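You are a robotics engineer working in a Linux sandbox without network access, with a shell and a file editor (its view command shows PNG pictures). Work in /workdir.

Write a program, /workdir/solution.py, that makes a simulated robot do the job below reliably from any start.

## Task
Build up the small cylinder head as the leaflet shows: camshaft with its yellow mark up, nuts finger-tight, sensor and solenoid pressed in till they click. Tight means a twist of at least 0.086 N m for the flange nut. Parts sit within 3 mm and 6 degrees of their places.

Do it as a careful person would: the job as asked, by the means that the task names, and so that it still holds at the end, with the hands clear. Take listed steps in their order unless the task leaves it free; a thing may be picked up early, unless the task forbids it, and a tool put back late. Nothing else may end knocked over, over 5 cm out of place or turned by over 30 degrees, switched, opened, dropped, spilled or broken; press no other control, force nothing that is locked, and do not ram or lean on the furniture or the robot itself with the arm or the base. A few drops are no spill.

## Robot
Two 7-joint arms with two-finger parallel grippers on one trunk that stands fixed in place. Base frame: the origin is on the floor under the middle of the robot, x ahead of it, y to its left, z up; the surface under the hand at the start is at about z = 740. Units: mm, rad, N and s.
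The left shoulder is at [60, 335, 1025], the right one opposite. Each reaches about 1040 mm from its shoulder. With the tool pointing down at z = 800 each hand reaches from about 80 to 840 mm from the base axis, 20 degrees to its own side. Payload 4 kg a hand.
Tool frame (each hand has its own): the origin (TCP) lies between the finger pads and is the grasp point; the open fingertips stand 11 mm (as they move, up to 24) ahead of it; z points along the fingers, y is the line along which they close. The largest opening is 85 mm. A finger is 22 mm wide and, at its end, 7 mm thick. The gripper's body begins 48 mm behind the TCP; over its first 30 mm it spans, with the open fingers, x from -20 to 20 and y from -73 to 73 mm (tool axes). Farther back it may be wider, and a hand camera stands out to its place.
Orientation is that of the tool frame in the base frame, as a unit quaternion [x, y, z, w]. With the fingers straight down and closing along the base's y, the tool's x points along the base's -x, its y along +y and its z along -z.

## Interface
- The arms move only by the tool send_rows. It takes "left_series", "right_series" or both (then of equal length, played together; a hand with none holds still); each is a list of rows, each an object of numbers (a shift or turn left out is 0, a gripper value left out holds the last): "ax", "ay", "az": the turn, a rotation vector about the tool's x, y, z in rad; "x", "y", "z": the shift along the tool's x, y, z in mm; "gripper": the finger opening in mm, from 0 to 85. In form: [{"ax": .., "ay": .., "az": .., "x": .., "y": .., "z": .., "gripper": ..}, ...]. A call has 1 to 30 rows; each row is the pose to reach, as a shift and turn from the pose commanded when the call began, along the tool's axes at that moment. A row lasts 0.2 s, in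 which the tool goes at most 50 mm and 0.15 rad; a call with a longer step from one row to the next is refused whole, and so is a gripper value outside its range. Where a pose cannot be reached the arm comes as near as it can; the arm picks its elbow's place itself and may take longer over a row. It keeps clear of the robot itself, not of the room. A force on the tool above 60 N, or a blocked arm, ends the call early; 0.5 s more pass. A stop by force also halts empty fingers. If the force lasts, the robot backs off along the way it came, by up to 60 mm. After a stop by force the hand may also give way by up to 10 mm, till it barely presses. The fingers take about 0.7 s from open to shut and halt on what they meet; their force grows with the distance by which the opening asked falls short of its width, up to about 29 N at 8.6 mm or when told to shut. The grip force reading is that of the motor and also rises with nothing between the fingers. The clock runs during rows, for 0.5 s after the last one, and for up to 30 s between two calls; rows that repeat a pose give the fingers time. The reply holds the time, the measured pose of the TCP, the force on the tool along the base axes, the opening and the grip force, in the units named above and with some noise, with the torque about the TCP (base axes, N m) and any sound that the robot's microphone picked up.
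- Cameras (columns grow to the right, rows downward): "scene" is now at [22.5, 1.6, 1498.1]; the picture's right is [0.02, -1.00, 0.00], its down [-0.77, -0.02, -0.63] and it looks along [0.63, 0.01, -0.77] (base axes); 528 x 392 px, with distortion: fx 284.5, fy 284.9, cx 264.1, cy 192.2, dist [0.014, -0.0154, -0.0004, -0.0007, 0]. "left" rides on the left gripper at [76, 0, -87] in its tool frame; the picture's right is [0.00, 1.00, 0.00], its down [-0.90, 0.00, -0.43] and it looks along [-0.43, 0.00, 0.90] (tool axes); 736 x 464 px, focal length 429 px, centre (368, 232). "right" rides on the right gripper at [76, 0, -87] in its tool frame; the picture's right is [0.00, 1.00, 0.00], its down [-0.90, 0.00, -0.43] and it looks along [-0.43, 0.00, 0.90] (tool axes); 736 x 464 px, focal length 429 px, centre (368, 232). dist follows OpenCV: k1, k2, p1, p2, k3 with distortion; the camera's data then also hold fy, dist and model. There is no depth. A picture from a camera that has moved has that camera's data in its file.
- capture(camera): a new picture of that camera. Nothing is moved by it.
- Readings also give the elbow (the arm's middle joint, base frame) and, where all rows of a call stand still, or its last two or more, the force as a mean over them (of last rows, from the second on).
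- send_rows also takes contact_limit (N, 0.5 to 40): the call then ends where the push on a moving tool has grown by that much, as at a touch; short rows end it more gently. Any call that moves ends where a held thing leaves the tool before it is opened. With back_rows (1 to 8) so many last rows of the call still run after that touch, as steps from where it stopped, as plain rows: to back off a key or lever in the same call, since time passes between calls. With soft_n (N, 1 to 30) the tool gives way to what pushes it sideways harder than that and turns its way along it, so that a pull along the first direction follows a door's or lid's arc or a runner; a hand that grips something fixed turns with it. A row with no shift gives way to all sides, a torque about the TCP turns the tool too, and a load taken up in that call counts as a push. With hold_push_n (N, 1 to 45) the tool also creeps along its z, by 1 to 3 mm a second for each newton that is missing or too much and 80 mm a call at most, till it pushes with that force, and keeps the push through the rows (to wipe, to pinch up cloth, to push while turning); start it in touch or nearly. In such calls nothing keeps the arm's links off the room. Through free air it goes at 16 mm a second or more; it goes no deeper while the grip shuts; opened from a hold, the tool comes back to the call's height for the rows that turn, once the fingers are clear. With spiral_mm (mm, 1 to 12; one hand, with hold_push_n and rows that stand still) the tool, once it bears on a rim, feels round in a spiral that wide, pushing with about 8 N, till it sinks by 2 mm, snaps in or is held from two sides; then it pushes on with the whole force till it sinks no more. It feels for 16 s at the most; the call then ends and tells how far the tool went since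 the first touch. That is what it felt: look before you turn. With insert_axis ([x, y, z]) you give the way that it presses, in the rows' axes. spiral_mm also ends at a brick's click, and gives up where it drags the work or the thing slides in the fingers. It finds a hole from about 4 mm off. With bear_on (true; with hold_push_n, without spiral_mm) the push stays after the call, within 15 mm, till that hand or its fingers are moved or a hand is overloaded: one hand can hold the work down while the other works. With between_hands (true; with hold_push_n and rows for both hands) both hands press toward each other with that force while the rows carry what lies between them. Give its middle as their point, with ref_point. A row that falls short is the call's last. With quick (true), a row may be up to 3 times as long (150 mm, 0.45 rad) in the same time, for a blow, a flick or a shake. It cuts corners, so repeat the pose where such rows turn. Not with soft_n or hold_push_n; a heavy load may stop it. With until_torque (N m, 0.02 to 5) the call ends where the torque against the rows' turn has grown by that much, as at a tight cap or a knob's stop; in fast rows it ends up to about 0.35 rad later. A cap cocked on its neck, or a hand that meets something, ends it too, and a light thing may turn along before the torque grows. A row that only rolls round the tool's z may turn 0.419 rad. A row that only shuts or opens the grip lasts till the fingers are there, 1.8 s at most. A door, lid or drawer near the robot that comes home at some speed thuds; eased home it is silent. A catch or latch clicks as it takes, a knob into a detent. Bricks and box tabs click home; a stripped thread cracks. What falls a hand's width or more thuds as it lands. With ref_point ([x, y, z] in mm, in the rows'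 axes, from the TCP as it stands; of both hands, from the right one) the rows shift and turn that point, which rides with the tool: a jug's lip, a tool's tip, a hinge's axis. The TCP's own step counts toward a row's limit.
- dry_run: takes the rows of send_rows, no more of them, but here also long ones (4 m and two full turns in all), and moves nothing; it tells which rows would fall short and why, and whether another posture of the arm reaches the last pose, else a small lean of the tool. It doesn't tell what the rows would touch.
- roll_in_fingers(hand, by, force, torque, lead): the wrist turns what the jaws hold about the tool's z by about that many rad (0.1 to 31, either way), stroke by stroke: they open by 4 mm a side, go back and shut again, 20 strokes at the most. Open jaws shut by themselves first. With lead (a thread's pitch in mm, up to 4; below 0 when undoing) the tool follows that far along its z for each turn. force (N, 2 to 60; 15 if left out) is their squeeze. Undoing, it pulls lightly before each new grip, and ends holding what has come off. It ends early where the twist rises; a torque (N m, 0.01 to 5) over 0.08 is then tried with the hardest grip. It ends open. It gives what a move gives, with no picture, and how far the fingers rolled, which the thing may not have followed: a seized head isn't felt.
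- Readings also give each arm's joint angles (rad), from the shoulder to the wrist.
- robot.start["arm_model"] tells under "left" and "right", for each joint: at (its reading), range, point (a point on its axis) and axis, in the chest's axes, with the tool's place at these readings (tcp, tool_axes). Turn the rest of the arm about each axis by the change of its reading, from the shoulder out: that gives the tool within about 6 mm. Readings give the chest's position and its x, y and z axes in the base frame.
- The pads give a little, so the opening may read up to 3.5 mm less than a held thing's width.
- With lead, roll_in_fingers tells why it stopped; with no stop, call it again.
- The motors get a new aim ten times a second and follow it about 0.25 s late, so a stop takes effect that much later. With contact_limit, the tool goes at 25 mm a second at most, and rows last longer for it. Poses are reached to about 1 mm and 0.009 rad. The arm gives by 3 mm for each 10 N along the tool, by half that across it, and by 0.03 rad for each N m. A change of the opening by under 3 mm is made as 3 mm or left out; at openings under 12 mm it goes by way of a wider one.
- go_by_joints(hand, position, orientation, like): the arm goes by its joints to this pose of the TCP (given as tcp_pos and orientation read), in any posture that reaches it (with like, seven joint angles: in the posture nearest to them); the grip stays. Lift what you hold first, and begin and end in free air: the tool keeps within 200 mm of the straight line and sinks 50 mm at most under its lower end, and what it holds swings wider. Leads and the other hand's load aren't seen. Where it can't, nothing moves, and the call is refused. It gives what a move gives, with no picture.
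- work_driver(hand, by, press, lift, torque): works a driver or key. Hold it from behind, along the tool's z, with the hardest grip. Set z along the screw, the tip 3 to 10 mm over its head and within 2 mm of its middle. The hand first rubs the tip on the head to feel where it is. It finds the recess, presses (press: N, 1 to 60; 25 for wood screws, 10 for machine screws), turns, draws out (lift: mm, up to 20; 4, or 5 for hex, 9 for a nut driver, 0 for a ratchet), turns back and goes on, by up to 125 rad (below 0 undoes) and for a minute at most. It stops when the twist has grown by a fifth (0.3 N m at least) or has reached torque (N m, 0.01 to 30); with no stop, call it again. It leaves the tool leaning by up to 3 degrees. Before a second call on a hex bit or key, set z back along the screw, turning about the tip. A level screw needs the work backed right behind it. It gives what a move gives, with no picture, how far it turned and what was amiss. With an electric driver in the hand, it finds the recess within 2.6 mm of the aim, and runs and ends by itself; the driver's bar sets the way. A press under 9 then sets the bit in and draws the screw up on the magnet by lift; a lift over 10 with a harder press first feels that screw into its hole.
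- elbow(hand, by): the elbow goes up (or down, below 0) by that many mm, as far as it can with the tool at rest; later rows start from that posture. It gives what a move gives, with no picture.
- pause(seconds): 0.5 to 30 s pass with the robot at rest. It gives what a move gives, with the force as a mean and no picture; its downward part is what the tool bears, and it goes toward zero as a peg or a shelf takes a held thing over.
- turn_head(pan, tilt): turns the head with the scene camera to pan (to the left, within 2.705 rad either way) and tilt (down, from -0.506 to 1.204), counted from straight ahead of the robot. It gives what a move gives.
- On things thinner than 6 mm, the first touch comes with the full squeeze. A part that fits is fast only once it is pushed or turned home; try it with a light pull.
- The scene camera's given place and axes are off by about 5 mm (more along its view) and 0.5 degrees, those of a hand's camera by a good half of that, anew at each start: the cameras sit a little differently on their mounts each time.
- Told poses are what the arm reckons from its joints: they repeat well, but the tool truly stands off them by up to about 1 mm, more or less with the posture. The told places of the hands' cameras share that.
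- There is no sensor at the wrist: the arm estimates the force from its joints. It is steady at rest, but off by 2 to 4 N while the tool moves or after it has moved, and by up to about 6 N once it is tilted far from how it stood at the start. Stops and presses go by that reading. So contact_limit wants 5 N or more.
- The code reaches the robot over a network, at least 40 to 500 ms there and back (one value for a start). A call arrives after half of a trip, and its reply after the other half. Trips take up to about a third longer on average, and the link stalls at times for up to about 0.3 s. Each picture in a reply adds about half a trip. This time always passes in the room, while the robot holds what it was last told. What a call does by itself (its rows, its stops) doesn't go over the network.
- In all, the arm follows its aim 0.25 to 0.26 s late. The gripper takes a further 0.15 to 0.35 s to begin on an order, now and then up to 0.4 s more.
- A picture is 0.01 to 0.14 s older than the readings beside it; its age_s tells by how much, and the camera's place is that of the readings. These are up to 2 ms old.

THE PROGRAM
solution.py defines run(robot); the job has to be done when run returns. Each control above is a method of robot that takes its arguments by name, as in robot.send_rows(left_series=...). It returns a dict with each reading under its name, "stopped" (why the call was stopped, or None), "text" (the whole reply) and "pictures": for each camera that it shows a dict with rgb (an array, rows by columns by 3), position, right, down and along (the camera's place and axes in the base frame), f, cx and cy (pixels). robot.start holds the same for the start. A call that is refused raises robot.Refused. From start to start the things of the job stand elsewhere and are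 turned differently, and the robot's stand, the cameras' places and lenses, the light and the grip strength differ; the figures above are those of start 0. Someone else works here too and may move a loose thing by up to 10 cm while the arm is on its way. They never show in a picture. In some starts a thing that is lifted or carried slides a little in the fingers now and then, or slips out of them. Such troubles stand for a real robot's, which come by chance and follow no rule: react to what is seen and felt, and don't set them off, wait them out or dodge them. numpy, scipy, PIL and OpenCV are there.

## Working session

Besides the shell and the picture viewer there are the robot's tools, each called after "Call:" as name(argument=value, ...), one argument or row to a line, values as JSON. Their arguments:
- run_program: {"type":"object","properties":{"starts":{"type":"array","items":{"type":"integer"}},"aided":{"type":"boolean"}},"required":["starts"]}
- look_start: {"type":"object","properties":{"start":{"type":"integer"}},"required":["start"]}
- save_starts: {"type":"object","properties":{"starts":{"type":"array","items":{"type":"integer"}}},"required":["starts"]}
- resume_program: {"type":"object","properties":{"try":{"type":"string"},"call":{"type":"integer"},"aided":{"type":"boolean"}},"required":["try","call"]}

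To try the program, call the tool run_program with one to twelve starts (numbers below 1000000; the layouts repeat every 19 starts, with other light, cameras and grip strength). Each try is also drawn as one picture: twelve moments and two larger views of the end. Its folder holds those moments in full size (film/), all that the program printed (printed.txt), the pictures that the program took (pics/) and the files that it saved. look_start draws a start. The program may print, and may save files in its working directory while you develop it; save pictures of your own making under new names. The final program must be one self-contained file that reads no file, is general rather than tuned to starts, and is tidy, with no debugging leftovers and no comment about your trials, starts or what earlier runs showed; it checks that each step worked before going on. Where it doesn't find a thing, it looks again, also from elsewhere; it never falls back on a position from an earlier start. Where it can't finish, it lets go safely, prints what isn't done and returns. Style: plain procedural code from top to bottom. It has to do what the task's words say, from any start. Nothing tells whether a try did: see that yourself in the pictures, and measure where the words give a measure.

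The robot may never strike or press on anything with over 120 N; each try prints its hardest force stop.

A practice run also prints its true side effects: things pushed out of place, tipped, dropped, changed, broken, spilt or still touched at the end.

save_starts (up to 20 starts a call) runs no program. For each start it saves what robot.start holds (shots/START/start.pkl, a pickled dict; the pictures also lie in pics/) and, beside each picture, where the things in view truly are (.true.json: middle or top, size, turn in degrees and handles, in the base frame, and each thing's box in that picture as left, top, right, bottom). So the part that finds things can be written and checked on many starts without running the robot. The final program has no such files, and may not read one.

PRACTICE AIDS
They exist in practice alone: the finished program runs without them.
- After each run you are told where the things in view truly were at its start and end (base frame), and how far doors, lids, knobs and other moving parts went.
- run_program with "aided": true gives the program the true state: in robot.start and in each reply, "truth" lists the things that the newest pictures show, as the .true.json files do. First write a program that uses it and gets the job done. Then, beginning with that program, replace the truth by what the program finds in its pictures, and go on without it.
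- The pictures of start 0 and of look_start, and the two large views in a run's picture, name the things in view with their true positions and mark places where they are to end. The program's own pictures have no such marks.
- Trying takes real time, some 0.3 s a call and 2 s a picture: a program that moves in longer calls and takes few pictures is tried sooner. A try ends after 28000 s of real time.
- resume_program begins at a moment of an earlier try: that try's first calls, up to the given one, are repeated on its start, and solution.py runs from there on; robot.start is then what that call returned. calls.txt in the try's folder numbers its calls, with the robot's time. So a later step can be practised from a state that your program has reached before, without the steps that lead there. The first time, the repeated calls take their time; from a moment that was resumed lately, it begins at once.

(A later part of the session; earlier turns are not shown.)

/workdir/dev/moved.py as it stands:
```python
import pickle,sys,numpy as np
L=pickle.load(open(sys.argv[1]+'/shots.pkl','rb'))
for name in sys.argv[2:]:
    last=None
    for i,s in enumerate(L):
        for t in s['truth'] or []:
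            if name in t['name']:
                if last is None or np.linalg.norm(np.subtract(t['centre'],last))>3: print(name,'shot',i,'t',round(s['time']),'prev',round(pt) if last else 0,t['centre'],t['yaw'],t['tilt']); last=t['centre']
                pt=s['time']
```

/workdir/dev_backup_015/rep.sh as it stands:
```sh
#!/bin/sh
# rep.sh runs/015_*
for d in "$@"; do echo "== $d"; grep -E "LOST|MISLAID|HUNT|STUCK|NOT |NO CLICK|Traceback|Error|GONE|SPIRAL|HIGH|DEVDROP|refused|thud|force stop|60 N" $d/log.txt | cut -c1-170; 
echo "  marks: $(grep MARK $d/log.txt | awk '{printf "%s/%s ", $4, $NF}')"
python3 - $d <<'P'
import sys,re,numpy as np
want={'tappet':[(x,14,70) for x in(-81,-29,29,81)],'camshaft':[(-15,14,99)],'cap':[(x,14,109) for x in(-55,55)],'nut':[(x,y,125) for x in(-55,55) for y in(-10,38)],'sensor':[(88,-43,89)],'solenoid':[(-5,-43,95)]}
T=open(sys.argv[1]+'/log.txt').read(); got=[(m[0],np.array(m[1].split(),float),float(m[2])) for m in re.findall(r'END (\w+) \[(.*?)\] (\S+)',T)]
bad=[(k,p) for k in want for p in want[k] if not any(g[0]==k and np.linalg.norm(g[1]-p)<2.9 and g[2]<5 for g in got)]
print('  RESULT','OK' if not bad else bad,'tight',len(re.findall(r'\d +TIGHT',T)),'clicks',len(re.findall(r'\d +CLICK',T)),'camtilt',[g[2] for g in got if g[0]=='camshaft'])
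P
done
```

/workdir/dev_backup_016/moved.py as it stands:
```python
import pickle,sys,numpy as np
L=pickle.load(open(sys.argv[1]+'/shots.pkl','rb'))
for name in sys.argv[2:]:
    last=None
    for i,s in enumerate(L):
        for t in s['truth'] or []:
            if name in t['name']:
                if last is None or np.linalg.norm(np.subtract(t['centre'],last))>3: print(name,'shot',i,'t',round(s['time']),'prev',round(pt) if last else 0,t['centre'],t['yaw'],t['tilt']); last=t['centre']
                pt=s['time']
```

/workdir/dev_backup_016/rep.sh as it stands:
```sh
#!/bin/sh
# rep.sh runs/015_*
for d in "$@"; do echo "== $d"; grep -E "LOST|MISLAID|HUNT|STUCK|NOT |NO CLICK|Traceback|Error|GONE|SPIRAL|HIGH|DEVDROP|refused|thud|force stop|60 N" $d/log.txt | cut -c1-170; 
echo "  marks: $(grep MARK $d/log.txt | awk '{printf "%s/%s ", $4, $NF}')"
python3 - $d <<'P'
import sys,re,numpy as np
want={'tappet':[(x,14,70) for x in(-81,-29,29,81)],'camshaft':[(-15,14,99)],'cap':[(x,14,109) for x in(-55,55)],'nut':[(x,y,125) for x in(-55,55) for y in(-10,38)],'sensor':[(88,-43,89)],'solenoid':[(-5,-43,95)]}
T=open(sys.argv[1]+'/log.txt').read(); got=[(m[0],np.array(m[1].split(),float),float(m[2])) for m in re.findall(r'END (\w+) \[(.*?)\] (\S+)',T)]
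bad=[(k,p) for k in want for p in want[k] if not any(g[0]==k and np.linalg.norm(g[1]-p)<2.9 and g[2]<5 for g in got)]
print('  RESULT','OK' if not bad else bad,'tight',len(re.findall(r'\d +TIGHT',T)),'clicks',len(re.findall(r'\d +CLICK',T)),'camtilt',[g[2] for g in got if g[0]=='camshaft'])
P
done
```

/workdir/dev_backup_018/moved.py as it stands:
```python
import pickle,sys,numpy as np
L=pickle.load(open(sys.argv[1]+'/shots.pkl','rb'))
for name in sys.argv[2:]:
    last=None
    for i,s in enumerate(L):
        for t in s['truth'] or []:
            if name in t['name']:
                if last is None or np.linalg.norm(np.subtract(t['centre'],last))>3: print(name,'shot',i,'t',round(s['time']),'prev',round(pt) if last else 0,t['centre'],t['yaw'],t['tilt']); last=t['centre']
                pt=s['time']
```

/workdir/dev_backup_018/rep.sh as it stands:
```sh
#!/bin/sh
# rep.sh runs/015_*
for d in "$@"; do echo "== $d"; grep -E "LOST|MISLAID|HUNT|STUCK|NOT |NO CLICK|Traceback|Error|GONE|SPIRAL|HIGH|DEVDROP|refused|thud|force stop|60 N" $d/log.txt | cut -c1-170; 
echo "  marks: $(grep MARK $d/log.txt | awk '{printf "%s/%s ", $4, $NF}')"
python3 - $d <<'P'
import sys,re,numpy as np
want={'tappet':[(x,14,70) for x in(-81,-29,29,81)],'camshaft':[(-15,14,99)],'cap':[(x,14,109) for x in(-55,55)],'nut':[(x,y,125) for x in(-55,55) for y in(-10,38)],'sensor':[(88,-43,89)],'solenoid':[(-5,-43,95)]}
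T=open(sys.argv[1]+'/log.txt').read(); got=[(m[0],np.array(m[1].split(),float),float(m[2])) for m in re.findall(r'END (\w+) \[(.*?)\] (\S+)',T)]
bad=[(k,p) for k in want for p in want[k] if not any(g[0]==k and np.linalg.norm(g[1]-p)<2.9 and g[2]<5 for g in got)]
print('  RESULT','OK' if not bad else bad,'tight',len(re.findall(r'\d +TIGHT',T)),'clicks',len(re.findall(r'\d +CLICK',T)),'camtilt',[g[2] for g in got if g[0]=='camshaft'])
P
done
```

Call:
run_program(
  starts=[141,142,143,144,145,146,147,148,149,150,151,152],
  aided=true,
)

```text
start 141: the program ran to its end; ended at 1912 s after 659 calls; force stops 0; side effects: none; picture: runs/019_start141/film.png
truly, at the start (base frame, mm): small cylinder head middle [628.0, 49.0, 804.0], turned 111.0 degrees; bucket tappet middle [517.0, -77.0, 752.0], turned -89.0 degrees; bucket tappet middle [735.0, -88.0, 752.0], turned 16.0 degrees; bucket tappet middle [695.0, -376.0, 752.0], turned 170.0 degrees; bucket tappet middle [628.0, -183.0, 752.0], turned -174.0 degrees; short camshaft middle [582.0, 309.0, 785.0], turned -76.0 degrees; camshaft bearing cap middle [484.0, 407.0, 750.0], turned 177.0 degrees; camshaft bearing cap middle [431.0, 124.0, 750.0], turned -53.0 degrees; flange nut middle [618.0, -128.0, 746.0], turned -158.0 degrees; flange nut middle [574.0, -149.0, 746.0], turned 102.0 degrees; flange nut middle [535.0, -161.0, 746.0], turned -147.0 degrees; flange nut middle [688.0, -258.0, 746.0], turned -34.0 degrees; cam sensor middle [843.0, -220.0, 752.0], turned -59.0 degrees; oil solenoid middle [694.0, -475.0, 752.0], turned -165.0 degrees; sensor stand middle [762.0, -239.0, 755.0], turned -76.0 degrees; camshaft rest middle [585.0, 294.0, 763.0], turned -76.0 degrees
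truly, at the end (base frame, mm): small cylinder head middle [628.0, 49.0, 804.0], turned 111.0 degrees; bucket tappet middle [586.0, 119.0, 810.0], turned 39.0 degrees; short camshaft middle [621.0, 30.0, 839.0], turned 111.0 degrees; camshaft bearing cap middle [635.0, -8.0, 849.0], turned -69.0 degrees; camshaft bearing cap middle [596.0, 94.0, 849.0], turned -69.0 degrees; flange nut middle [618.0, 104.0, 865.0], turned -174.0 degrees; flange nut middle [573.0, 86.0, 865.0], turned 85.0 degrees; flange nut middle [657.0, 1.0, 865.0], turned -156.0 degrees; flange nut middle [612.0, -16.0, 865.0], turned -51.0 degrees; cam sensor middle [637.0, 146.0, 829.0], turned 100.0 degrees; oil solenoid middle [670.0, 59.0, 835.0], turned 167.0 degrees
The cylinder head is built up.

start 142: the program ran to its end; ended at 2139 s after 734 calls; force stops 0; side effects: none; picture: runs/019_start142/film.png
truly, at the start (base frame, mm): small cylinder head middle [502.0, 241.0, 804.0], turned 99.0 degrees; bucket tappet middle [534.0, 4.0, 752.0], turned -175.0 degrees; bucket tappet middle [810.0, -8.0, 752.0], turned 71.0 degrees; bucket tappet middle [787.0, -256.0, 752.0], turned -2.0 degrees; bucket tappet middle [681.0, -222.0, 752.0], turned -133.0 degrees; short camshaft middle [647.0, 341.0, 785.0], turned -90.0 degrees; camshaft bearing cap middle [698.0, 195.0, 750.0], turned 129.0 degrees; camshaft bearing cap middle [454.0, 400.0, 750.0], turned -74.0 degrees; flange nut middle [650.0, 132.0, 746.0], turned 68.0 degrees; flange nut middle [606.0, 23.0, 746.0], turned 155.0 degrees; flange nut middle [554.0, -91.0, 746.0], turned 79.0 degrees; flange nut middle [493.0, -95.0, 746.0], turned -157.0 degrees; cam sensor middle [544.0, -223.0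, 752.0], turned 122.0 degrees; oil solenoid middle [574.0, -135.0, 752.0], turned 105.0 degrees; camshaft rest middle [647.0, 326.0, 763.0], turned -90.0 degrees; sensor stand middle [738.0, -126.0, 755.0], turned -75.0 degrees
truly, at the end (base frame, mm): small cylinder head middle [503.0, 241.0, 804.0], turned 100.0 degrees; bucket tappet middle [494.0, 210.0, 810.0], turned 106.0 degrees; bucket tappet middle [484.0, 267.0, 810.0], turned 52.0 degrees; bucket tappet middle [502.0, 159.0, 810.0], turned -109.0 degrees; short camshaft middle [491.0, 225.0, 839.0], turned 100.0 degrees; camshaft bearing cap middle [498.0, 185.0, 849.0], turned 99.0 degrees; camshaft bearing cap middle [480.0, 294.0, 849.0], turned -80.0 degrees; flange nut middle [456.0, 289.0, 865.0], turned 58.0 degrees; flange nut middle [522.0, 189.0, 865.0], turned 147.0 degrees; flange nut middle [474.0, 181.0, 865.0], turned 74.0 degrees; flange nut middle [504.0, 297.0, 865.0], turned -166.0 degrees; cam sensor middle [531.0, 335.0, 829.0], turned 45.0 degrees; oil solenoid middle [546.0, 243.0, 835.0], turned -39.0 degrees
The cylinder head is built up.

start 143: the program ran to its end; ended at 2025 s after 632 calls; force stops 0; side effects: none; picture: runs/019_start143/film.png
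truly, at the start (base frame, mm): small cylinder head middle [556.0, 127.0, 804.0], turned 177.0 degrees; bucket tappet middle [544.0, -166.0, 752.0], turned 127.0 degrees; bucket tappet middle [791.0, -140.0, 752.0], turned 169.0 degrees; bucket tappet middle [702.0, -126.0, 752.0], turned -9.0 degrees; bucket tappet middle [453.0, -86.0, 752.0], turned 150.0 degrees; short camshaft middle [605.0, 454.0, 785.0], turned -82.0 degrees; camshaft bearing cap middle [561.0, 255.0, 750.0], turned 90.0 degrees; camshaft bearing cap middle [467.0, 376.0, 750.0], turned -175.0 degrees; flange nut middle [553.0, -258.0, 746.0], turned 47.0 degrees; flange nut middle [504.0, 1.0, 746.0], turned 129.0 degrees; flange nut middle [374.0, -200.0, 746.0], turned 52.0 degrees; flange nut middle [357.0, -97.0, 746.0], turned -171.0 degrees; cam sensor middle [418.0, -277.0, 752.0], turned -160.0 degrees; oil solenoid middle [573.0, -91.0, 752.0], turned -148.0 degrees; sensor stand middle [618.0, -156.0, 755.0], turned -90.0 degrees; camshaft rest middle [608.0, 439.0, 763.0], turned -82.0 degrees
truly, at the end (base frame, mm): small cylinder head middle [556.0, 127.0, 804.0], turned 177.0 degrees; short camshaft middle [571.0, 112.0, 839.0], turned 177.0 degrees; camshaft bearing cap middle [501.0, 116.0, 849.0], turned 177.0 degrees; camshaft bearing cap middle [610.0, 111.0, 849.0], turned 177.0 degrees; flange nut middle [502.0, 140.0, 865.0], turned 31.0 degrees; flange nut middle [612.0, 134.0, 865.0], turned 123.0 degrees; flange nut middle [499.0, 92.0, 865.0], turned 47.0 degrees; flange nut middle [609.0, 86.0, 865.0], turned 180.0 degrees; cam sensor middle [470.0, 174.0, 829.0], turned 19.0 degrees; oil solenoid middle [563.0, 170.0, 835.0], turned 69.0 degrees; camshaft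 rest middle [607.0, 439.0, 763.0], turned -81.0 degrees
The cylinder head is built up.

start 144: the program ran to its end; ended at 1770 s after 632 calls; force stops 0; side effects: none; picture: runs/019_start144/film.png
truly, at the start (base frame, mm): small cylinder head middle [495.0, -17.0, 804.0], turned -80.0 degrees; bucket tappet middle [353.0, 184.0, 752.0], turned 160.0 degrees; bucket tappet middle [536.0, -350.0, 752.0], turned -90.0 degrees; bucket tappet middle [625.0, -262.0, 752.0], turned 31.0 degrees; bucket tappet middle [464.0, -407.0, 752.0], turned -46.0 degrees; short camshaft middle [405.0, 339.0, 785.0], turned -119.0 degrees; camshaft bearing cap middle [356.0, 51.0, 750.0], turned 29.0 degrees; camshaft bearing cap middle [586.0, 157.0, 750.0], turned 96.0 degrees; flange nut middle [487.0, -306.0, 746.0], turned 155.0 degrees; flange nut middle [405.0, -337.0, 746.0], turned 47.0 degrees; flange nut middle [431.0, -266.0, 746.0], turned -147.0 degrees; flange nut middle [586.0, -422.0, 746.0], turned 77.0 degrees; cam sensor middle [304.0, -100.0, 752.0], turned 110.0 degrees; oil solenoid middle [511.0, -514.0, 752.0], turned -24.0 degrees; camshaft rest middle [398.0, 326.0, 763.0], turned -119.0 degrees; sensor stand middle [560.0, -243.0, 755.0], turned -86.0 degrees
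truly, at the end (base frame, mm): small cylinder head middle [496.0, -17.0, 804.0], turned -80.0 degrees; bucket tappet middle [496.0, 65.0, 810.0], turned 48.0 degrees; bucket tappet middle [514.0, -43.0, 810.0], turned -6.0 degrees; bucket tappet middle [505.0, 14.0, 810.0], turned -21.0 degrees; short camshaft middle [507.0, 0.0, 839.0], turned -80.0 degrees; camshaft bearing cap middle [501.0, 39.0, 849.0], turned 100.0 degrees; camshaft bearing cap middle [519.0, -69.0, 849.0], turned 100.0 degrees; flange nut middle [495.0, -73.0, 865.0], turned 148.0 degrees; flange nut middle [543.0, -65.0, 865.0], turned 43.0 degrees; flange nut middle [477.0, 36.0, 865.0], turned -154.0 degrees; flange nut middle [524.0, 44.0, 865.0], turned 58.0 degrees; cam sensor middle [468.0, -111.0, 829.0], turned -145.0 degrees; oil solenoid middle [453.0, -19.0, 835.0], turned -121.0 degrees; camshaft rest middle [397.0, 326.0, 763.0], turned -119.0 degrees
The cylinder head is built up.

start 145: the program ran to its end; ended at 2537 s after 865 calls; force stops 0; side effects: none; picture: runs/019_start145/film.png
truly, at the start (base frame, mm): small cylinder head middle [613.0, 90.0, 804.0], turned 80.0 degrees; bucket tappet middle [481.0, -166.0, 752.0], turned -120.0 degrees; bucket tappet middle [364.0, -88.0, 752.0], turned 116.0 degrees; bucket tappet middle [595.0, -300.0, 752.0], turned -115.0 degrees; bucket tappet middle [449.0, -83.0, 752.0], turned -11.0 degrees; short camshaft middle [721.0, 417.0, 785.0], turned -103.0 degrees; camshaft bearing cap middle [685.0, 255.0, 750.0], turned -106.0 degrees; camshaft bearing cap middle [537.0, 406.0, 750.0], turned 13.0 degrees; flange nut middle [648.0, -80.0, 746.0], turned 92.0 degrees; flange nut middle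 [527.0, 171.0, 746.0], turned 170.0 degrees; flange nut middle [420.0, -182.0, 746.0], turned 109.0 degrees; flange nut middle [332.0, -241.0, 746.0], turned -3.0 degrees; cam sensor middle [399.0, 17.0, 752.0], turned 124.0 degrees; oil solenoid middle [490.0, 114.0, 752.0], turned 53.0 degrees; sensor stand middle [577.0, -156.0, 755.0], turned -104.0 degrees; camshaft rest middle [717.0, 402.0, 763.0], turned -103.0 degrees
truly, at the end (base frame, mm): small cylinder head middle [605.0, 89.0, 804.0], turned 76.0 degrees; bucket tappet middle [584.0, 64.0, 810.0], turned 42.0 degrees; bucket tappet middle [572.0, 14.0, 810.0], turned 65.0 degrees; short camshaft middle [588.0, 78.0, 839.0], turned 76.0 degrees; camshaft bearing cap middle [578.0, 39.0, 849.0], turned 77.0 degrees; camshaft bearing cap middle [604.0, 145.0, 849.0], turned 77.0 degrees; flange nut middle [602.0, 33.0, 865.0], turned 80.0 degrees; flange nut middle [581.0, 151.0, 865.0], turned 169.0 degrees; flange nut middle [555.0, 45.0, 865.0], turned 95.0 degrees; flange nut middle [627.0, 140.0, 865.0], turned 4.0 degrees; cam sensor middle [667.0, 165.0, 829.0], turned 67.0 degrees; oil solenoid middle [645.0, 74.0, 835.0], turned 65.0 degrees
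A cap has slipped out of the fingers.
The cylinder head is built up.

start 146: the program ran to its end; ended at 1903 s after 624 calls; force stops 0; side effects: none; picture: runs/019_start146/film.png
truly, at the start (base frame, mm): small cylinder head middle [604.0, -36.0, 804.0], turned -76.0 degrees; bucket tappet middle [785.0, -331.0, 752.0], turned -142.0 degrees; bucket tappet middle [478.0, -343.0, 752.0], turned -26.0 degrees; bucket tappet middle [561.0, -205.0, 752.0], turned -178.0 degrees; bucket tappet middle [496.0, -154.0, 752.0], turned -136.0 degrees; short camshaft middle [504.0, 231.0, 785.0], turned -86.0 degrees; camshaft bearing cap middle [597.0, 186.0, 750.0], turned 121.0 degrees; camshaft bearing cap middle [409.0, -18.0, 750.0], turned -86.0 degrees; flange nut middle [450.0, -271.0, 746.0], turned -13.0 degrees; flange nut middle [476.0, -59.0, 746.0], turned -8.0 degrees; flange nut middle [616.0, -426.0, 746.0], turned -87.0 degrees; flange nut middle [532.0, -482.0, 746.0], turned -154.0 degrees; cam sensor middle [421.0, -207.0, 752.0], turned -83.0 degrees; oil solenoid middle [604.0, -295.0, 758.0], turned 42.0 degrees; sensor stand middle [622.0, -300.0, 755.0], turned -101.0 degrees; camshaft rest middle [505.0, 216.0, 763.0], turned -86.0 degrees
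truly, at the end (base frame, mm): small cylinder head middle [605.0, -37.0, 804.0], turned -76.0 degrees; bucket tappet middle [599.0, 46.0, 810.0], turned -98.0 degrees; bucket tappet middle [625.0, -61.0, 810.0], turned 62.0 degrees; bucket tappet middle [612.0, -5.0, 810.0], turned -62.0 degrees; short camshaft middle [615.0, -19.0, 839.0], turned -76.0 degrees; camshaft bearing cap middle [605.0, 20.0, 849.0], turned 103.0 degrees; camshaft bearing cap middle [631.0, -86.0, 849.0], turned -77.0 degrees; cam sensor middle [583.0, -132.0, 829.0], turned -155.0 degrees; oil solenoid middle [562.0, -42.0, 835.0], turned 152.0 degrees
The cylinder head is built up.

start 147: the program ran to its end; ended at 2249 s after 784 calls; force stops 0; side effects: none; picture: runs/019_start147/film.png
truly, at the start (base frame, mm): small cylinder head middle [607.0, 159.0, 804.0], turned -135.0 degrees; bucket tappet middle [689.0, 11.0, 752.0], turned 120.0 degrees; bucket tappet middle [622.0, -53.0, 752.0], turned 57.0 degrees; bucket tappet middle [619.0, -315.0, 752.0], turned 135.0 degrees; bucket tappet middle [733.0, -191.0, 752.0], turned -116.0 degrees; short camshaft middle [694.0, 450.0, 785.0], turned -94.0 degrees; camshaft bearing cap middle [462.0, 385.0, 750.0], turned -151.0 degrees; camshaft bearing cap middle [507.0, 309.0, 750.0], turned 95.0 degrees; flange nut middle [708.0, -313.0, 746.0], turned 122.0 degrees; flange nut middle [551.0, -307.0, 746.0], turned -4.0 degrees; flange nut middle [888.0, -213.0, 746.0], turned -165.0 degrees; flange nut middle [689.0, -69.0, 746.0], turned 116.0 degrees; cam sensor middle [762.0, -42.0, 753.0], turned 61.0 degrees; oil solenoid middle [787.0, 135.0, 752.0], turned 12.0 degrees
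truly, at the end (base frame, mm): small cylinder head middle [608.0, 159.0, 804.0], turned -135.0 degrees; short camshaft middle [628.0, 159.0, 839.0], turned -135.0 degrees; camshaft bearing cap middle [657.0, 188.0, 849.0], turned -135.0 degrees; camshaft bearing cap middle [578.0, 110.0, 849.0], turned 45.0 degrees; flange nut middle [562.0, 127.0, 865.0], turned 94.0 degrees; flange nut middle [596.0, 93.0, 865.0], turned -11.0 degrees; flange nut middle [674.0, 171.0, 865.0], turned -162.0 degrees; flange nut middle [640.0, 205.0, 865.0], turned 109.0 degrees; cam sensor middle [515.0, 127.0, 829.0], turned 154.0 degrees; oil solenoid middle [581.0, 193.0, 835.0], turned 139.0 degrees
The cylinder head is built up.

start 148: the program ran to its end; ended at 1909 s after 651 calls; force stops 0; side effects: none; picture: runs/019_start148/film.png
truly, at the start (base frame, mm): small cylinder head middle [474.0, 125.0, 804.0], turned 85.0 degrees; bucket tappet middle [330.0, -106.0, 752.0], turned -52.0 degrees; bucket tappet middle [367.0, 143.0, 752.0], turned -94.0 degrees; bucket tappet middle [349.0, -306.0, 752.0], turned 124.0 degrees; bucket tappet middle [460.0, -171.0, 752.0], turned 84.0 degrees; short camshaft middle [409.0, 417.0, 785.0], turned -106.0 degrees; camshaft bearing cap middle [284.0, 337.0, 750.0], turned 25.0 degrees; camshaft bearing cap middle [663.0, 344.0, 750.0], turned -176.0 degrees; flange nut middle [471.0, -262.0, 746.0], turned 72.0 degrees; flange nut middle [443.0, -113.0, 746.0], turned 21.0 degrees; flange nut middle [584.0, -313.0, 746.0], turned -154.0 degrees; flange nut middle [581.0, -157.0, 746.0], turned -127.0 degrees; cam sensor middle [389.0, -34.0, 752.0], turned 103.0 degrees; oil solenoid middle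 [584.0, -37.0, 752.0], turned 12.0 degrees; camshaft rest middle [405.0, 403.0, 763.0], turned -106.0 degrees; sensor stand middle [520.0, -174.0, 755.0], turned -91.0 degrees
truly, at the end (base frame, mm): small cylinder head middle [475.0, 125.0, 804.0], turned 85.0 degrees; bucket tappet middle [458.0, 97.0, 810.0], turned 48.0 degrees; bucket tappet middle [454.0, 45.0, 810.0], turned -174.0 degrees; bucket tappet middle [468.0, 207.0, 810.0], turned -162.0 degrees; bucket tappet middle [464.0, 155.0, 810.0], turned -158.0 degrees; short camshaft middle [460.0, 111.0, 839.0], turned 85.0 degrees; camshaft bearing cap middle [466.0, 181.0, 849.0], turned -95.0 degrees; camshaft bearing cap middle [456.0, 71.0, 849.0], turned 85.0 degrees; flange nut middle [442.0, 183.0, 865.0], turned 60.0 degrees; flange nut middle [490.0, 179.0, 865.0], turned 12.0 degrees; flange nut middle [480.0, 69.0, 865.0], turned -166.0 degrees; flange nut middle [432.0, 73.0, 865.0], turned -137.0 degrees; cam sensor middle [525.0, 209.0, 829.0], turned 67.0 degrees; oil solenoid middle [517.0, 116.0, 835.0], turned 73.0 degrees; camshaft rest middle [405.0, 402.0, 763.0], turned -106.0 degrees
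The cylinder head is built up.

start 149: the program ran to its end; ended at 1803 s after 641 calls; force stops 0; side effects: none; picture: runs/019_start149/film.png
truly, at the start (base frame, mm): small cylinder head middle [533.0, -32.0, 804.0], turned -78.0 degrees; bucket tappet middle [419.0, -12.0, 752.0], turned -177.0 degrees; bucket tappet middle [727.0, -297.0, 752.0], turned -84.0 degrees; bucket tappet middle [541.0, -315.0, 752.0], turned 43.0 degrees; bucket tappet middle [446.0, -362.0, 752.0], turned -140.0 degrees; short camshaft middle [449.0, 294.0, 785.0], turned -90.0 degrees; camshaft bearing cap middle [676.0, 354.0, 750.0], turned 136.0 degrees; camshaft bearing cap middle [595.0, 159.0, 750.0], turned -142.0 degrees; flange nut middle [714.0, -206.0, 746.0], turned 97.0 degrees; flange nut middle [435.0, -317.0, 746.0], turned -144.0 degrees; flange nut middle [664.0, -100.0, 746.0], turned -9.0 degrees; flange nut middle [695.0, -422.0, 746.0], turned 97.0 degrees; cam sensor middle [530.0, -224.0, 752.0], turned -10.0 degrees; oil solenoid middle [481.0, -234.0, 752.0], turned 111.0 degrees; sensor stand middle [648.0, -284.0, 755.0], turned -83.0 degrees; camshaft rest middle [449.0, 279.0, 763.0], turned -90.0 degrees
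truly, at the end (base frame, mm): small cylinder head middle [533.0, -32.0, 804.0], turned -78.0 degrees; bucket tappet middle [530.0, 50.0, 810.0], turned -89.0 degrees; bucket tappet middle [540.0, -1.0, 810.0], turned 87.0 degrees; bucket tappet middle [553.0, -58.0, 810.0], turned -173.0 degrees; short camshaft middle [543.0, -14.0, 839.0], turned -78.0 degrees; camshaft bearing cap middle [535.0, 25.0, 849.0], turned 102.0 degrees; camshaft bearing cap middle [558.0, -83.0, 849.0], turned 102.0 degrees; flange nut middle [512.0, 20.0, 865.0], turned 91.0 degrees; flange nut middle [559.0, 30.0, 865.0], turned -14.0 degrees; cam sensor middle [509.0, -127.0, 829.0], turned -172.0 degrees; oil solenoid middle [490.0, -36.0, 835.0], turned 166.0 degrees; camshaft rest middle [450.0, 279.0, 763.0], turned -90.0 degrees
The cylinder head is built up.

start 150: the program ran to its end; ended at 2196 s after 706 calls; force stops 0; side effects: none; picture: runs/019_start150/film.png
truly, at the start (base frame, mm): small cylinder head middle [545.0, 65.0, 804.0], turned -92.0 degrees; bucket tappet middle [649.0, 0.0, 752.0], turned 74.0 degrees; bucket tappet middle [392.0, 130.0, 752.0], turned -75.0 degrees; bucket tappet middle [358.0, -251.0, 752.0], turned -141.0 degrees; bucket tappet middle [566.0, -436.0, 752.0], turned -23.0 degrees; short camshaft middle [619.0, 376.0, 785.0], turned -93.0 degrees; camshaft bearing cap middle [498.0, 248.0, 750.0], turned 7.0 degrees; camshaft bearing cap middle [548.0, 449.0, 750.0], turned -173.0 degrees; flange nut middle [431.0, 19.0, 746.0], turned -84.0 degrees; flange nut middle [504.0, -97.0, 746.0], turned 130.0 degrees; flange nut middle [637.0, -46.0, 746.0], turned 111.0 degrees; flange nut middle [358.0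, -202.0, 746.0], turned -49.0 degrees; cam sensor middle [598.0, -188.0, 758.0], turned -92.0 degrees; oil solenoid middle [483.0, -261.0, 752.0], turned -78.0 degrees; sensor stand middle [611.0, -185.0, 755.0], turned -98.0 degrees; camshaft rest middle [619.0, 361.0, 763.0], turned -93.0 degrees
truly, at the end (base frame, mm): small cylinder head middle [546.0, 66.0, 804.0], turned -92.0 degrees; bucket tappet middle [561.0, 94.0, 810.0], turned -18.0 degrees; bucket tappet middle [559.0, 36.0, 810.0], turned -38.0 degrees; bucket tappet middle [557.0, -16.0, 810.0], turned 80.0 degrees; short camshaft middle [560.0, 80.0, 839.0], turned -92.0 degrees; camshaft bearing cap middle [558.0, 10.0, 849.0], turned 88.0 degrees; camshaft bearing cap middle [562.0, 120.0, 849.0], turned 88.0 degrees; flange nut middle [538.0, 121.0, 865.0], turned -90.0 degrees; flange nut middle [586.0, 119.0, 865.0], turned 123.0 degrees; flange nut middle [534.0, 11.0, 865.0], turned 22.0 degrees; flange nut middle [582.0, 9.0, 865.0], turned -57.0 degrees; cam sensor middle [500.0, -21.0, 829.0], turned 167.0 degrees; oil solenoid middle [503.0, 72.0, 835.0], turned 173.0 degrees; camshaft rest middle [617.0, 361.0, 763.0], turned -93.0 degrees
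The cylinder head is built up.

start 151: the program ran to its end; ended at 2023 s after 715 calls; force stops 0; side effects: none; picture: runs/019_start151/film.png
truly, at the start (base frame, mm): small cylinder head middle [566.0, 85.0, 804.0], turned 77.0 degrees; bucket tappet middle [563.0, -155.0, 752.0], turned -150.0 degrees; bucket tappet middle [503.0, -178.0, 752.0], turned 71.0 degrees; bucket tappet middle [505.0, -377.0, 752.0], turned 129.0 degrees; bucket tappet middle [673.0, -324.0, 752.0], turned -147.0 degrees; short camshaft middle [614.0, 381.0, 785.0], turned -82.0 degrees; camshaft bearing cap middle [489.0, 327.0, 750.0], turned -94.0 degrees; camshaft bearing cap middle [501.0, 465.0, 750.0], turned 34.0 degrees; flange nut middle [619.0, -96.0, 746.0], turned 32.0 degrees; flange nut middle [636.0, -132.0, 746.0], turned -69.0 degrees; flange nut middle [525.0, -88.0, 746.0], turned 124.0 degrees; flange nut middle [836.0, -284.0, 746.0], turned -51.0 degrees; cam sensor middle [709.0, 161.0, 752.0], turned -74.0 degrees; oil solenoid middle [527.0, -290.0, 752.0], turned -6.0 degrees; camshaft rest middle [616.0, 366.0, 763.0], turned -82.0 degrees; sensor stand middle [711.0, -198.0, 755.0], turned -82.0 degrees
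truly, at the end (base frame, mm): small cylinder head middle [566.0, 85.0, 804.0], turned 77.0 degrees; bucket tappet middle [559.0, 117.0, 810.0], turned -88.0 degrees; bucket tappet middle [571.0, 167.0, 810.0], turned 154.0 degrees; bucket tappet middle [534.0, 9.0, 810.0], turned 116.0 degrees; bucket tappet middle [545.0, 60.0, 810.0], turned -88.0 degrees; short camshaft middle [549.0, 73.0, 839.0], turned 77.0 degrees; camshaft bearing cap middle [565.0, 142.0, 849.0], turned -103.0 degrees; camshaft bearing cap middle [540.0, 34.0, 849.0], turned 77.0 degrees; flange nut middle [516.0, 40.0, 865.0], turned 18.0 degrees; flange nut middle [563.0, 29.0, 865.0], turned -84.0 degrees; flange nut middle [588.0, 136.0, 865.0], turned 110.0 degrees; flange nut middle [541.0, 147.0, 865.0], turned -9.0 degrees; cam sensor middle [628.0, 161.0, 829.0], turned 57.0 degrees; oil solenoid middle [607.0, 70.0, 835.0], turned -46.0 degrees; camshaft rest middle [615.0, 366.0, 763.0], turned -82.0 degrees
The cylinder head is built up.

start 152: the program ran to its end; ended at 2024 s after 720 calls; force stops 0; side effects: none; picture: runs/019_start152/film.png
truly, at the start (base frame, mm): small cylinder head middle [582.0, 38.0, 804.0], turned 1.0 degrees; bucket tappet middle [604.0, -207.0, 752.0], turned -79.0 degrees; bucket tappet middle [508.0, -107.0, 752.0], turned -90.0 degrees; bucket tappet middle [559.0, -481.0, 752.0], turned -10.0 degrees; bucket tappet middle [449.0, -309.0, 752.0], turned -23.0 degrees; short camshaft middle [730.0, 272.0, 785.0], turned -99.0 degrees; camshaft bearing cap middle [609.0, 449.0, 750.0], turned 16.0 degrees; camshaft bearing cap middle [598.0, 325.0, 750.0], turned 151.0 degrees; flange nut middle [744.0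, -150.0, 746.0], turned -52.0 degrees; flange nut middle [524.0, -268.0, 746.0], turned -171.0 degrees; flange nut middle [559.0, -178.0, 746.0], turned -172.0 degrees; flange nut middle [436.0, -177.0, 746.0], turned 21.0 degrees; cam sensor middle [813.0, -236.0, 752.0], turned 34.0 degrees; oil solenoid middle [572.0, -103.0, 752.0], turned -152.0 degrees; sensor stand middle [660.0, -241.0, 755.0], turned -99.0 degrees
truly, at the end (base frame, mm): small cylinder head middle [583.0, 38.0, 804.0], turned 1.0 degrees; bucket tappet middle [554.0, 51.0, 810.0], turned -168.0 degrees; short camshaft middle [567.0, 51.0, 839.0], turned 1.0 degrees; camshaft bearing cap middle [637.0, 53.0, 849.0], turned 1.0 degrees; camshaft bearing cap middle [527.0, 51.0, 849.0], turned -179.0 degrees; flange nut middle [637.0, 76.0, 865.0], turned -71.0 degrees; flange nut middle [527.0, 75.0, 865.0], turned -176.0 degrees; flange nut middle [638.0, 28.0, 865.0], turned 170.0 degrees; flange nut middle [528.0, 27.0, 865.0], turned -12.0 degrees; cam sensor middle [671.0, -4.0, 829.0], turned -166.0 degrees; oil solenoid middle [578.0, -5.0, 835.0], turned -93.0 degrees
The cylinder head is built up.
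```

```bash
cd /workdir; dev/rep.sh runs/019_* | grep -v marks: | cut -c1-150; for d in runs/019*; do python3 dev/moved.py $d head rest stand leaflet | grep -v "prev 0" | sed "s|^|$d |"; done
```

```text
== runs/019_start141
  RESULT OK tight 4 clicks 2 camtilt [1.0]
== runs/019_start142
 278.1 MISLAID tappet [470.13 49.13 751.65]
 327.3    HUNT tappet [470.99 50.46 751.98] 21 4 -> [470.66 50.04 752] [-0 0 1] 0.56 true [470 50 752] tilt 0
 435.7 MISLAID tappet [460.78 -9.41 752.13]
 476.8    HUNT tappet [460.8 -8.99 751.97] 21 4 -> [460.75 -9.36 752] [-0 0 1] 0.6 true [461 -9 752] tilt 0
  RESULT OK tight 4 clicks 2 camtilt [1.0]
== runs/019_start143
  RESULT OK tight 4 clicks 2 camtilt [2.0]
== runs/019_start144
1671.3    refused True 0 it found no way there; nothing moved
1671.3    refused True 110 it found no way there; nothing moved
1671.3    refused True 200 it found no way there; nothing moved
  RESULT OK tight 4 clicks 2 camtilt [1.0]
== runs/019_start145
 315.8 MISLAID tappet [470.65 0.16 752.09]
 368.7    HUNT tappet [469.46 0.88 751.95] 21 4 -> [469.98 1.26 752] [0 -0 1] 0.66 true [470 1 752] tilt 0
 520.0 LOST cap p=[589 39.2 894] F=[-1 -1.3 -0.9] T=[0.19 -0.02 -0.06] gap=0.0 gf=30.6 j7=0.787
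 520.8 MISLAID cap [588.97 38.77 880.85]
 570.4    HUNT cap [519.41 15.19 749.79] 21 4 -> [531.62 17.35 795.42] [-0.97 0.23 -0.03] 0.33 true [579 40 849] tilt 0
 641.5    HUNT cap [540.48 -45.27 752] 21 4 -> [550.32 -26.24 792.97] [0.2 0.81 0.55] 0.22 true [579 40 849] tilt 0
 731.1    HUNT cap [529.32 94.45 752] 21 4 -> [528.92 95.15 795.67] [0.97 -0.23 -0.03] 0.29 true [579 40 849] tilt 0
 801.1    HUNT cap [599.57 15.89 814.51] 76 4 -> [578.55 39.95 848.27] [0 0 1] 0.55 true [579 40 849] tilt 0
 863.1 NOT PLACED
 876.4 MISLAID cap [480 259.93 750.03]
 929.1    HUNT cap [479.74 259.82 749.75] 21 4 -> [479.84 259.92 749.8] [-0 -0 1] 0.8 true [480 260 750] tilt 0
1936.8 MISLAID nut [450.19 -20.36 745.97]
1986.3    HUNT nut [450.34 -21.98 745.99] 21 4 -> [450.21 -21.5 746] [0 -0 1] 0.66 true [450 -20 746] tilt 0
  RESULT OK tight 4 clicks 2 camtilt [1.0]
== runs/019_start146
1551.6 NOT TAKEN
  RESULT OK tight 4 clicks 2 camtilt [1.0]
== runs/019_start147
 359.4 MISLAID tappet [499.95 10.62 752.45]
 412.5    HUNT tappet [499.08 11.84 751.93] 21 4 -> [499.5 11.25 752] [-0 -0 1] 0.66 true [500 10 752] tilt 0
1242.8 MISLAID nut [610.03 -39.64 745.72]
1284.4    HUNT nut [610.32 -39.23 746] 21 4 -> [610.24 -39.74 746] [-0 0 1] 0.68 true [610 -40 746] tilt 0
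1608.7 MISLAID nut [530.36 -30 746.58]
1650.3    HUNT nut [529.99 -28.24 745.99] 21 4 -> [530.01 -28.99 746] [-0 -0 1] 0.7 true [530 -29 746] tilt 0
  RESULT OK tight 4 clicks 2 camtilt [1.0]
== runs/019_start148
 449.0 NOT TAKEN
 460.6 GONE cap [283.77 336.7 749.8]
  RESULT OK tight 4 clicks 2 camtilt [2.0]
== runs/019_start149
 183.6    SPIRAL proud tappet 0.55
  RESULT OK tight 4 clicks 2 camtilt [1.0]
== runs/019_start150
 533.0 MISLAID cap [379.7 59.76 749.98]
 579.6    HUNT cap [380.32 59.71 749.85] 21 4 -> [380.04 59.77 749.8] [0 0 1] 0.83 true [380 60 750] tilt 0
1525.0 MISLAID nut [459.86 -129.84 745.91]
1569.7    HUNT nut [460.55 -130.16 745.99] 21 4 -> [460.32 -129.97 746] [-0 -0 1] 0.67 true [460 -130 746] tilt 0
  RESULT [('tappet', (-29, 14, 70))] tight 4 clicks 2 camtilt [2.0]
== runs/019_start151
 121.6 NOT TAKEN
1081.2 MISLAID nut [460.46 -70.07 745.9]
1129.9    HUNT nut [460.34 -71.65 745.98] 21 4 -> [461.35 -70.83 746] [0 0 1] 0.48 true [461 -71 746] tilt 0
1462.6 MISLAID nut [430.22 20.81 746.29]
1517.8    HUNT nut [431.42 22.96 745.99] 21 4 -> [430.33 20.87 746] [-0 -0 1] 0.65 true [431 21 746] tilt 0
  RESULT OK tight 4 clicks 2 camtilt [0.0]
== runs/019_start152
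 292.3 MISLAID tappet [479.7 -100.27 752.28]
 337.0    HUNT tappet [480.74 -100.44 751.97] 21 4 -> [480.66 -100.37 752] [-0 -0 1] 0.64 true [480 -100 752] tilt 0
1373.5 MISLAID nut [470.26 -119.93 746.03]
1417.2    HUNT nut [470.36 -119.52 745.99] 21 4 -> [469.87 -119.94 746] [-0 -0 1] 0.74 true [470 -120 746] tilt 0
  RESULT OK tight 4 clicks 2 camtilt [1.0]
runs/019_start145 head shot 53 t 528 prev 516 [605.0, 90.0, 804.0] 77.0 0
```

```bash
cd /workdir; awk '($1>485 && $1<530) || ($1>800 && $1<890)' runs/019_start145/log.txt | grep -v " shot " | cut -c1-220; awk '$2>505 && $2<530' runs/019_start145/calls.txt; grep -B12 SPIRAL runs/019_start149/log.txt | cut -c1-200
```

```text
 486.2    things cap[684 255]0.94 nut[526 171]0.78
 486.2 PLAN cap 0.61 left seat
 495.1    hover [0.65 0.33 0.12] <[-0.5 0.54 0.12] [0.06 0 0]> 0.96
 498.8    settled <[0.4 0.4 -0.45] [0.07 -0.09 0.07]>
 501.1    felt <[-0.35 -0.42 1.65] [0.07 -0.09 0.07]> p=[684.5 255.3 760.8] F=[-1 -2 -0.2] T=[0.33 0.03 0.08] gap=80.0 gf=0.0 j7=-1.59
 503.2    settled <[-0.89 -0.48 -0.75] [0.07 0.34 -0.11]>
 504.9    shut p=[684.1 255.2 763.2] F=[-1.3 -1.9 0.2] T=[0.37 -0.11 -0.09] gap=66.5 gf=37.6 j7=-1.59
 507.4    held <[-0.15 0 -0] [-0.14 -0 0.05]> 0.78 <[-0.25 -0 0.12] [-0.14 -0.04 0.04]> 0.78
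 507.4    bring over 1.08 80
 507.4    dry every row is in reach 3.05
 507.4    carry 33 [440 220] top 0 worst 0
 516.1    held <[1.42 -0.1 0.02] [0.09 0.04 -0.07]> 0.15 <[0.59 0.04 8.64] [-0.25 -3.35 0.13]> 0.37
 516.1    head <[-0.01 -0.3 -0.09] [-0.04 -0.04 -0.01]> 0.72
 517.9    reply left stopped in row 2 (left hand): the held thing left the tool |  p=[596.7 38.3 898.6] F=[5 -3.3 1] T=[0.3 -0.33 -0.07] gap=45.2 gf=4.8 j7=0.78
 520.0    settled <[-0.59 0.63 0.64] [0.15 0.14 0]>
 520.0 LOST cap p=[589 39.2 894] F=[-1 -1.3 -0.9] T=[0.19 -0.02 -0.06] gap=0.0 gf=30.6 j7=0.787
 520.8 MISLAID cap [588.97 38.77 880.85]
 528.0    things sta[577 -155]0.64 sen[399 18]0.65 sol[490 115]0.55 cap[519 15]0.36 nut[647 -80]0.87 nut[527 172]0.76 nut[419 -182]0.66
 801.1    HUNT cap [599.57 15.89 814.51] 76 4 -> [578.55 39.95 848.27] [0 0 1] 0.55 true [579 40 849] tilt 0
 839.4    things cap[536 405]0.93 nut[526 171]0.71
 839.4 PLAN cap 0.61 left seat
 846.0    hover [0.04 0.08 0.27] <[-0.06 -0.06 0.27] [-0.02 0.01 -0]> 0.95
 849.7    settled <[0.25 -0.19 0.21] [-0.03 -0.34 0.15]>
 851.8    felt <[0.01 0.37 0.11] [-0.03 0.22 -0.03]> p=[536.3 405.1 762.5] F=[0.8 -1.5 0] T=[0.26 0.23 -0.04] gap=80.5 gf=0.1 j7=-0.469
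 851.8    settled <[0.01 0.37 0.11] [-0.03 0.22 -0.03]>
 853.7    shut p=[536.3 405.3 763] F=[0.7 -1.4 0.2] T=[0.25 0.22 -0.03] gap=66.5 gf=37.2 j7=-0.468
 856.2    held <[0.38 0.01 0.06] [-0.06 0.1 0.06]> 0.77 <[0.33 0.02 0.12] [-0.06 0.11 0.06]> 0.77
 856.2    bring over 0.79 80
 856.2    dry every row is in reach -1.15
 856.2    carry 24 [530 160] top 0 worst 0
 863.1    held <[-0.03 -0.02 0.03] [0.02 -0.07 0.08]> 0.75 <[-0.16 -0.02 0.2] [0.01 -0.1 0.09]> 0.74
 863.1    head <[0.7 4.02 0.69] [-0.18 -0.01 -0.01]> 0.29
 863.1 NOT PLACED
 863.1    bring over 0.09 80
 863.1    dry every row is in reach 0.61
 863.1    carry 16 [530 160] top 112.13 worst 0
 873.0    reply left stopped in row 15 (left hand): the force on the tool changed by as much as was asked |  p=[479.8 259.7 763.1] F=[0.2 -1.5 -1] T=[0.1 0.04 0.07] gap=66.5 gf=37.8 j7=-1.222
 873.0    felt <[0.29 -0.43 -2.4] [0 0 -0]> p=[479.8 259.7 763.1] F=[0.2 -1.5 -1] T=[0.1 0.04 0.07] gap=66.5 gf=37.8 j7=-1.222
 876.4 MISLAID cap [480 259.93 750.03]
 882.2    things
 882.2    head <[-2.99 8.25 0.01] [-1.03 -0 -0.02]> 0.35
 885.4    things hea[603 91]0.71
 889.0    things
 889.0    head <[-0.44 0.42 -0.55] [-0.02 -0.02 0.01]> 0.88
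251 507.4 s send_rows
252 507.5 s capture
253 508.1 s dry_run
254 508.2 s dry_run
255 513.3 s send_rows
256 516.1 s send_rows
257 516.3 s capture
258 517.9 s send_rows
259 518.9 s send_rows
260 520.0 s send_rows
261 520.8 s send_rows
262 522.1 s send_rows
263 526.5 s go_by_joints
264 528.0 s send_rows
265 528.2 s capture
 168.8    held <[0.1 0.04 -0.09] [0 -0.14 0.04]> 0.67 <[0.14 0.03 -0.18] [0 -0.18 0.03]> 0.68
 168.8    head <[-0.45 0.04 -0.09] [0.05 -0.02 -0.02]> 0.71
 172.1    settled <[0.15 -0.6 -0.72] [-0.14 0.25 0.18]>
 172.1       shot 21 right
 172.1    held <[-0.02 0 -0.05] [-0 -0.27 -0.05]> 0.64 <[0.06 -0.01 -0.17] [-0 -0.22 -0.05]> 0.64
 172.1    head <[0.02 -0.1 0.01] [0.03 -0.02 -0.02]> 0.66
 174.2    settled <[0.13 0.24 -0.15] [-0.11 -0.04 0.15]>
 176.7    reply right stopped in row 9 (right hand): the force on the tool changed by as much as was asked |  p=[552 -56.9 848.5] F=[-1 -1.3 -0.7] T=[0.27 -0.27 -0.03] gap=30.0 gf=43.1 j7=-2.122
 176.7    felt <[0.09 -0.2 -13.85] [0.46 -0.09 -0.33]> p=[552 -56.9 848.5] F=[-1 -1.3 -0.7] T=[0.27 -0.27 -0.03] gap=30.0 gf=43.1 j7=-2.122
 176.7    proud tappet 11.85
 183.6    reply right stopped in row 10 (right hand): it sank and bears again, or is held from two sides | the right tool went since the first touch: [-1.4, -0.8, 0.2] p=[550.4 -57.8 837.2] F=[0 -0.2 
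 183.6    pushed 10 [-1.6 -0.9 -11.3] p=[550.4 -57.8 837.2] F=[0 -0.2 -0.2] T=[0.1 0.01 0.09] gap=30.0 gf=43.2 j7=-2.122
 183.6    SPIRAL proud tappet 0.55
```

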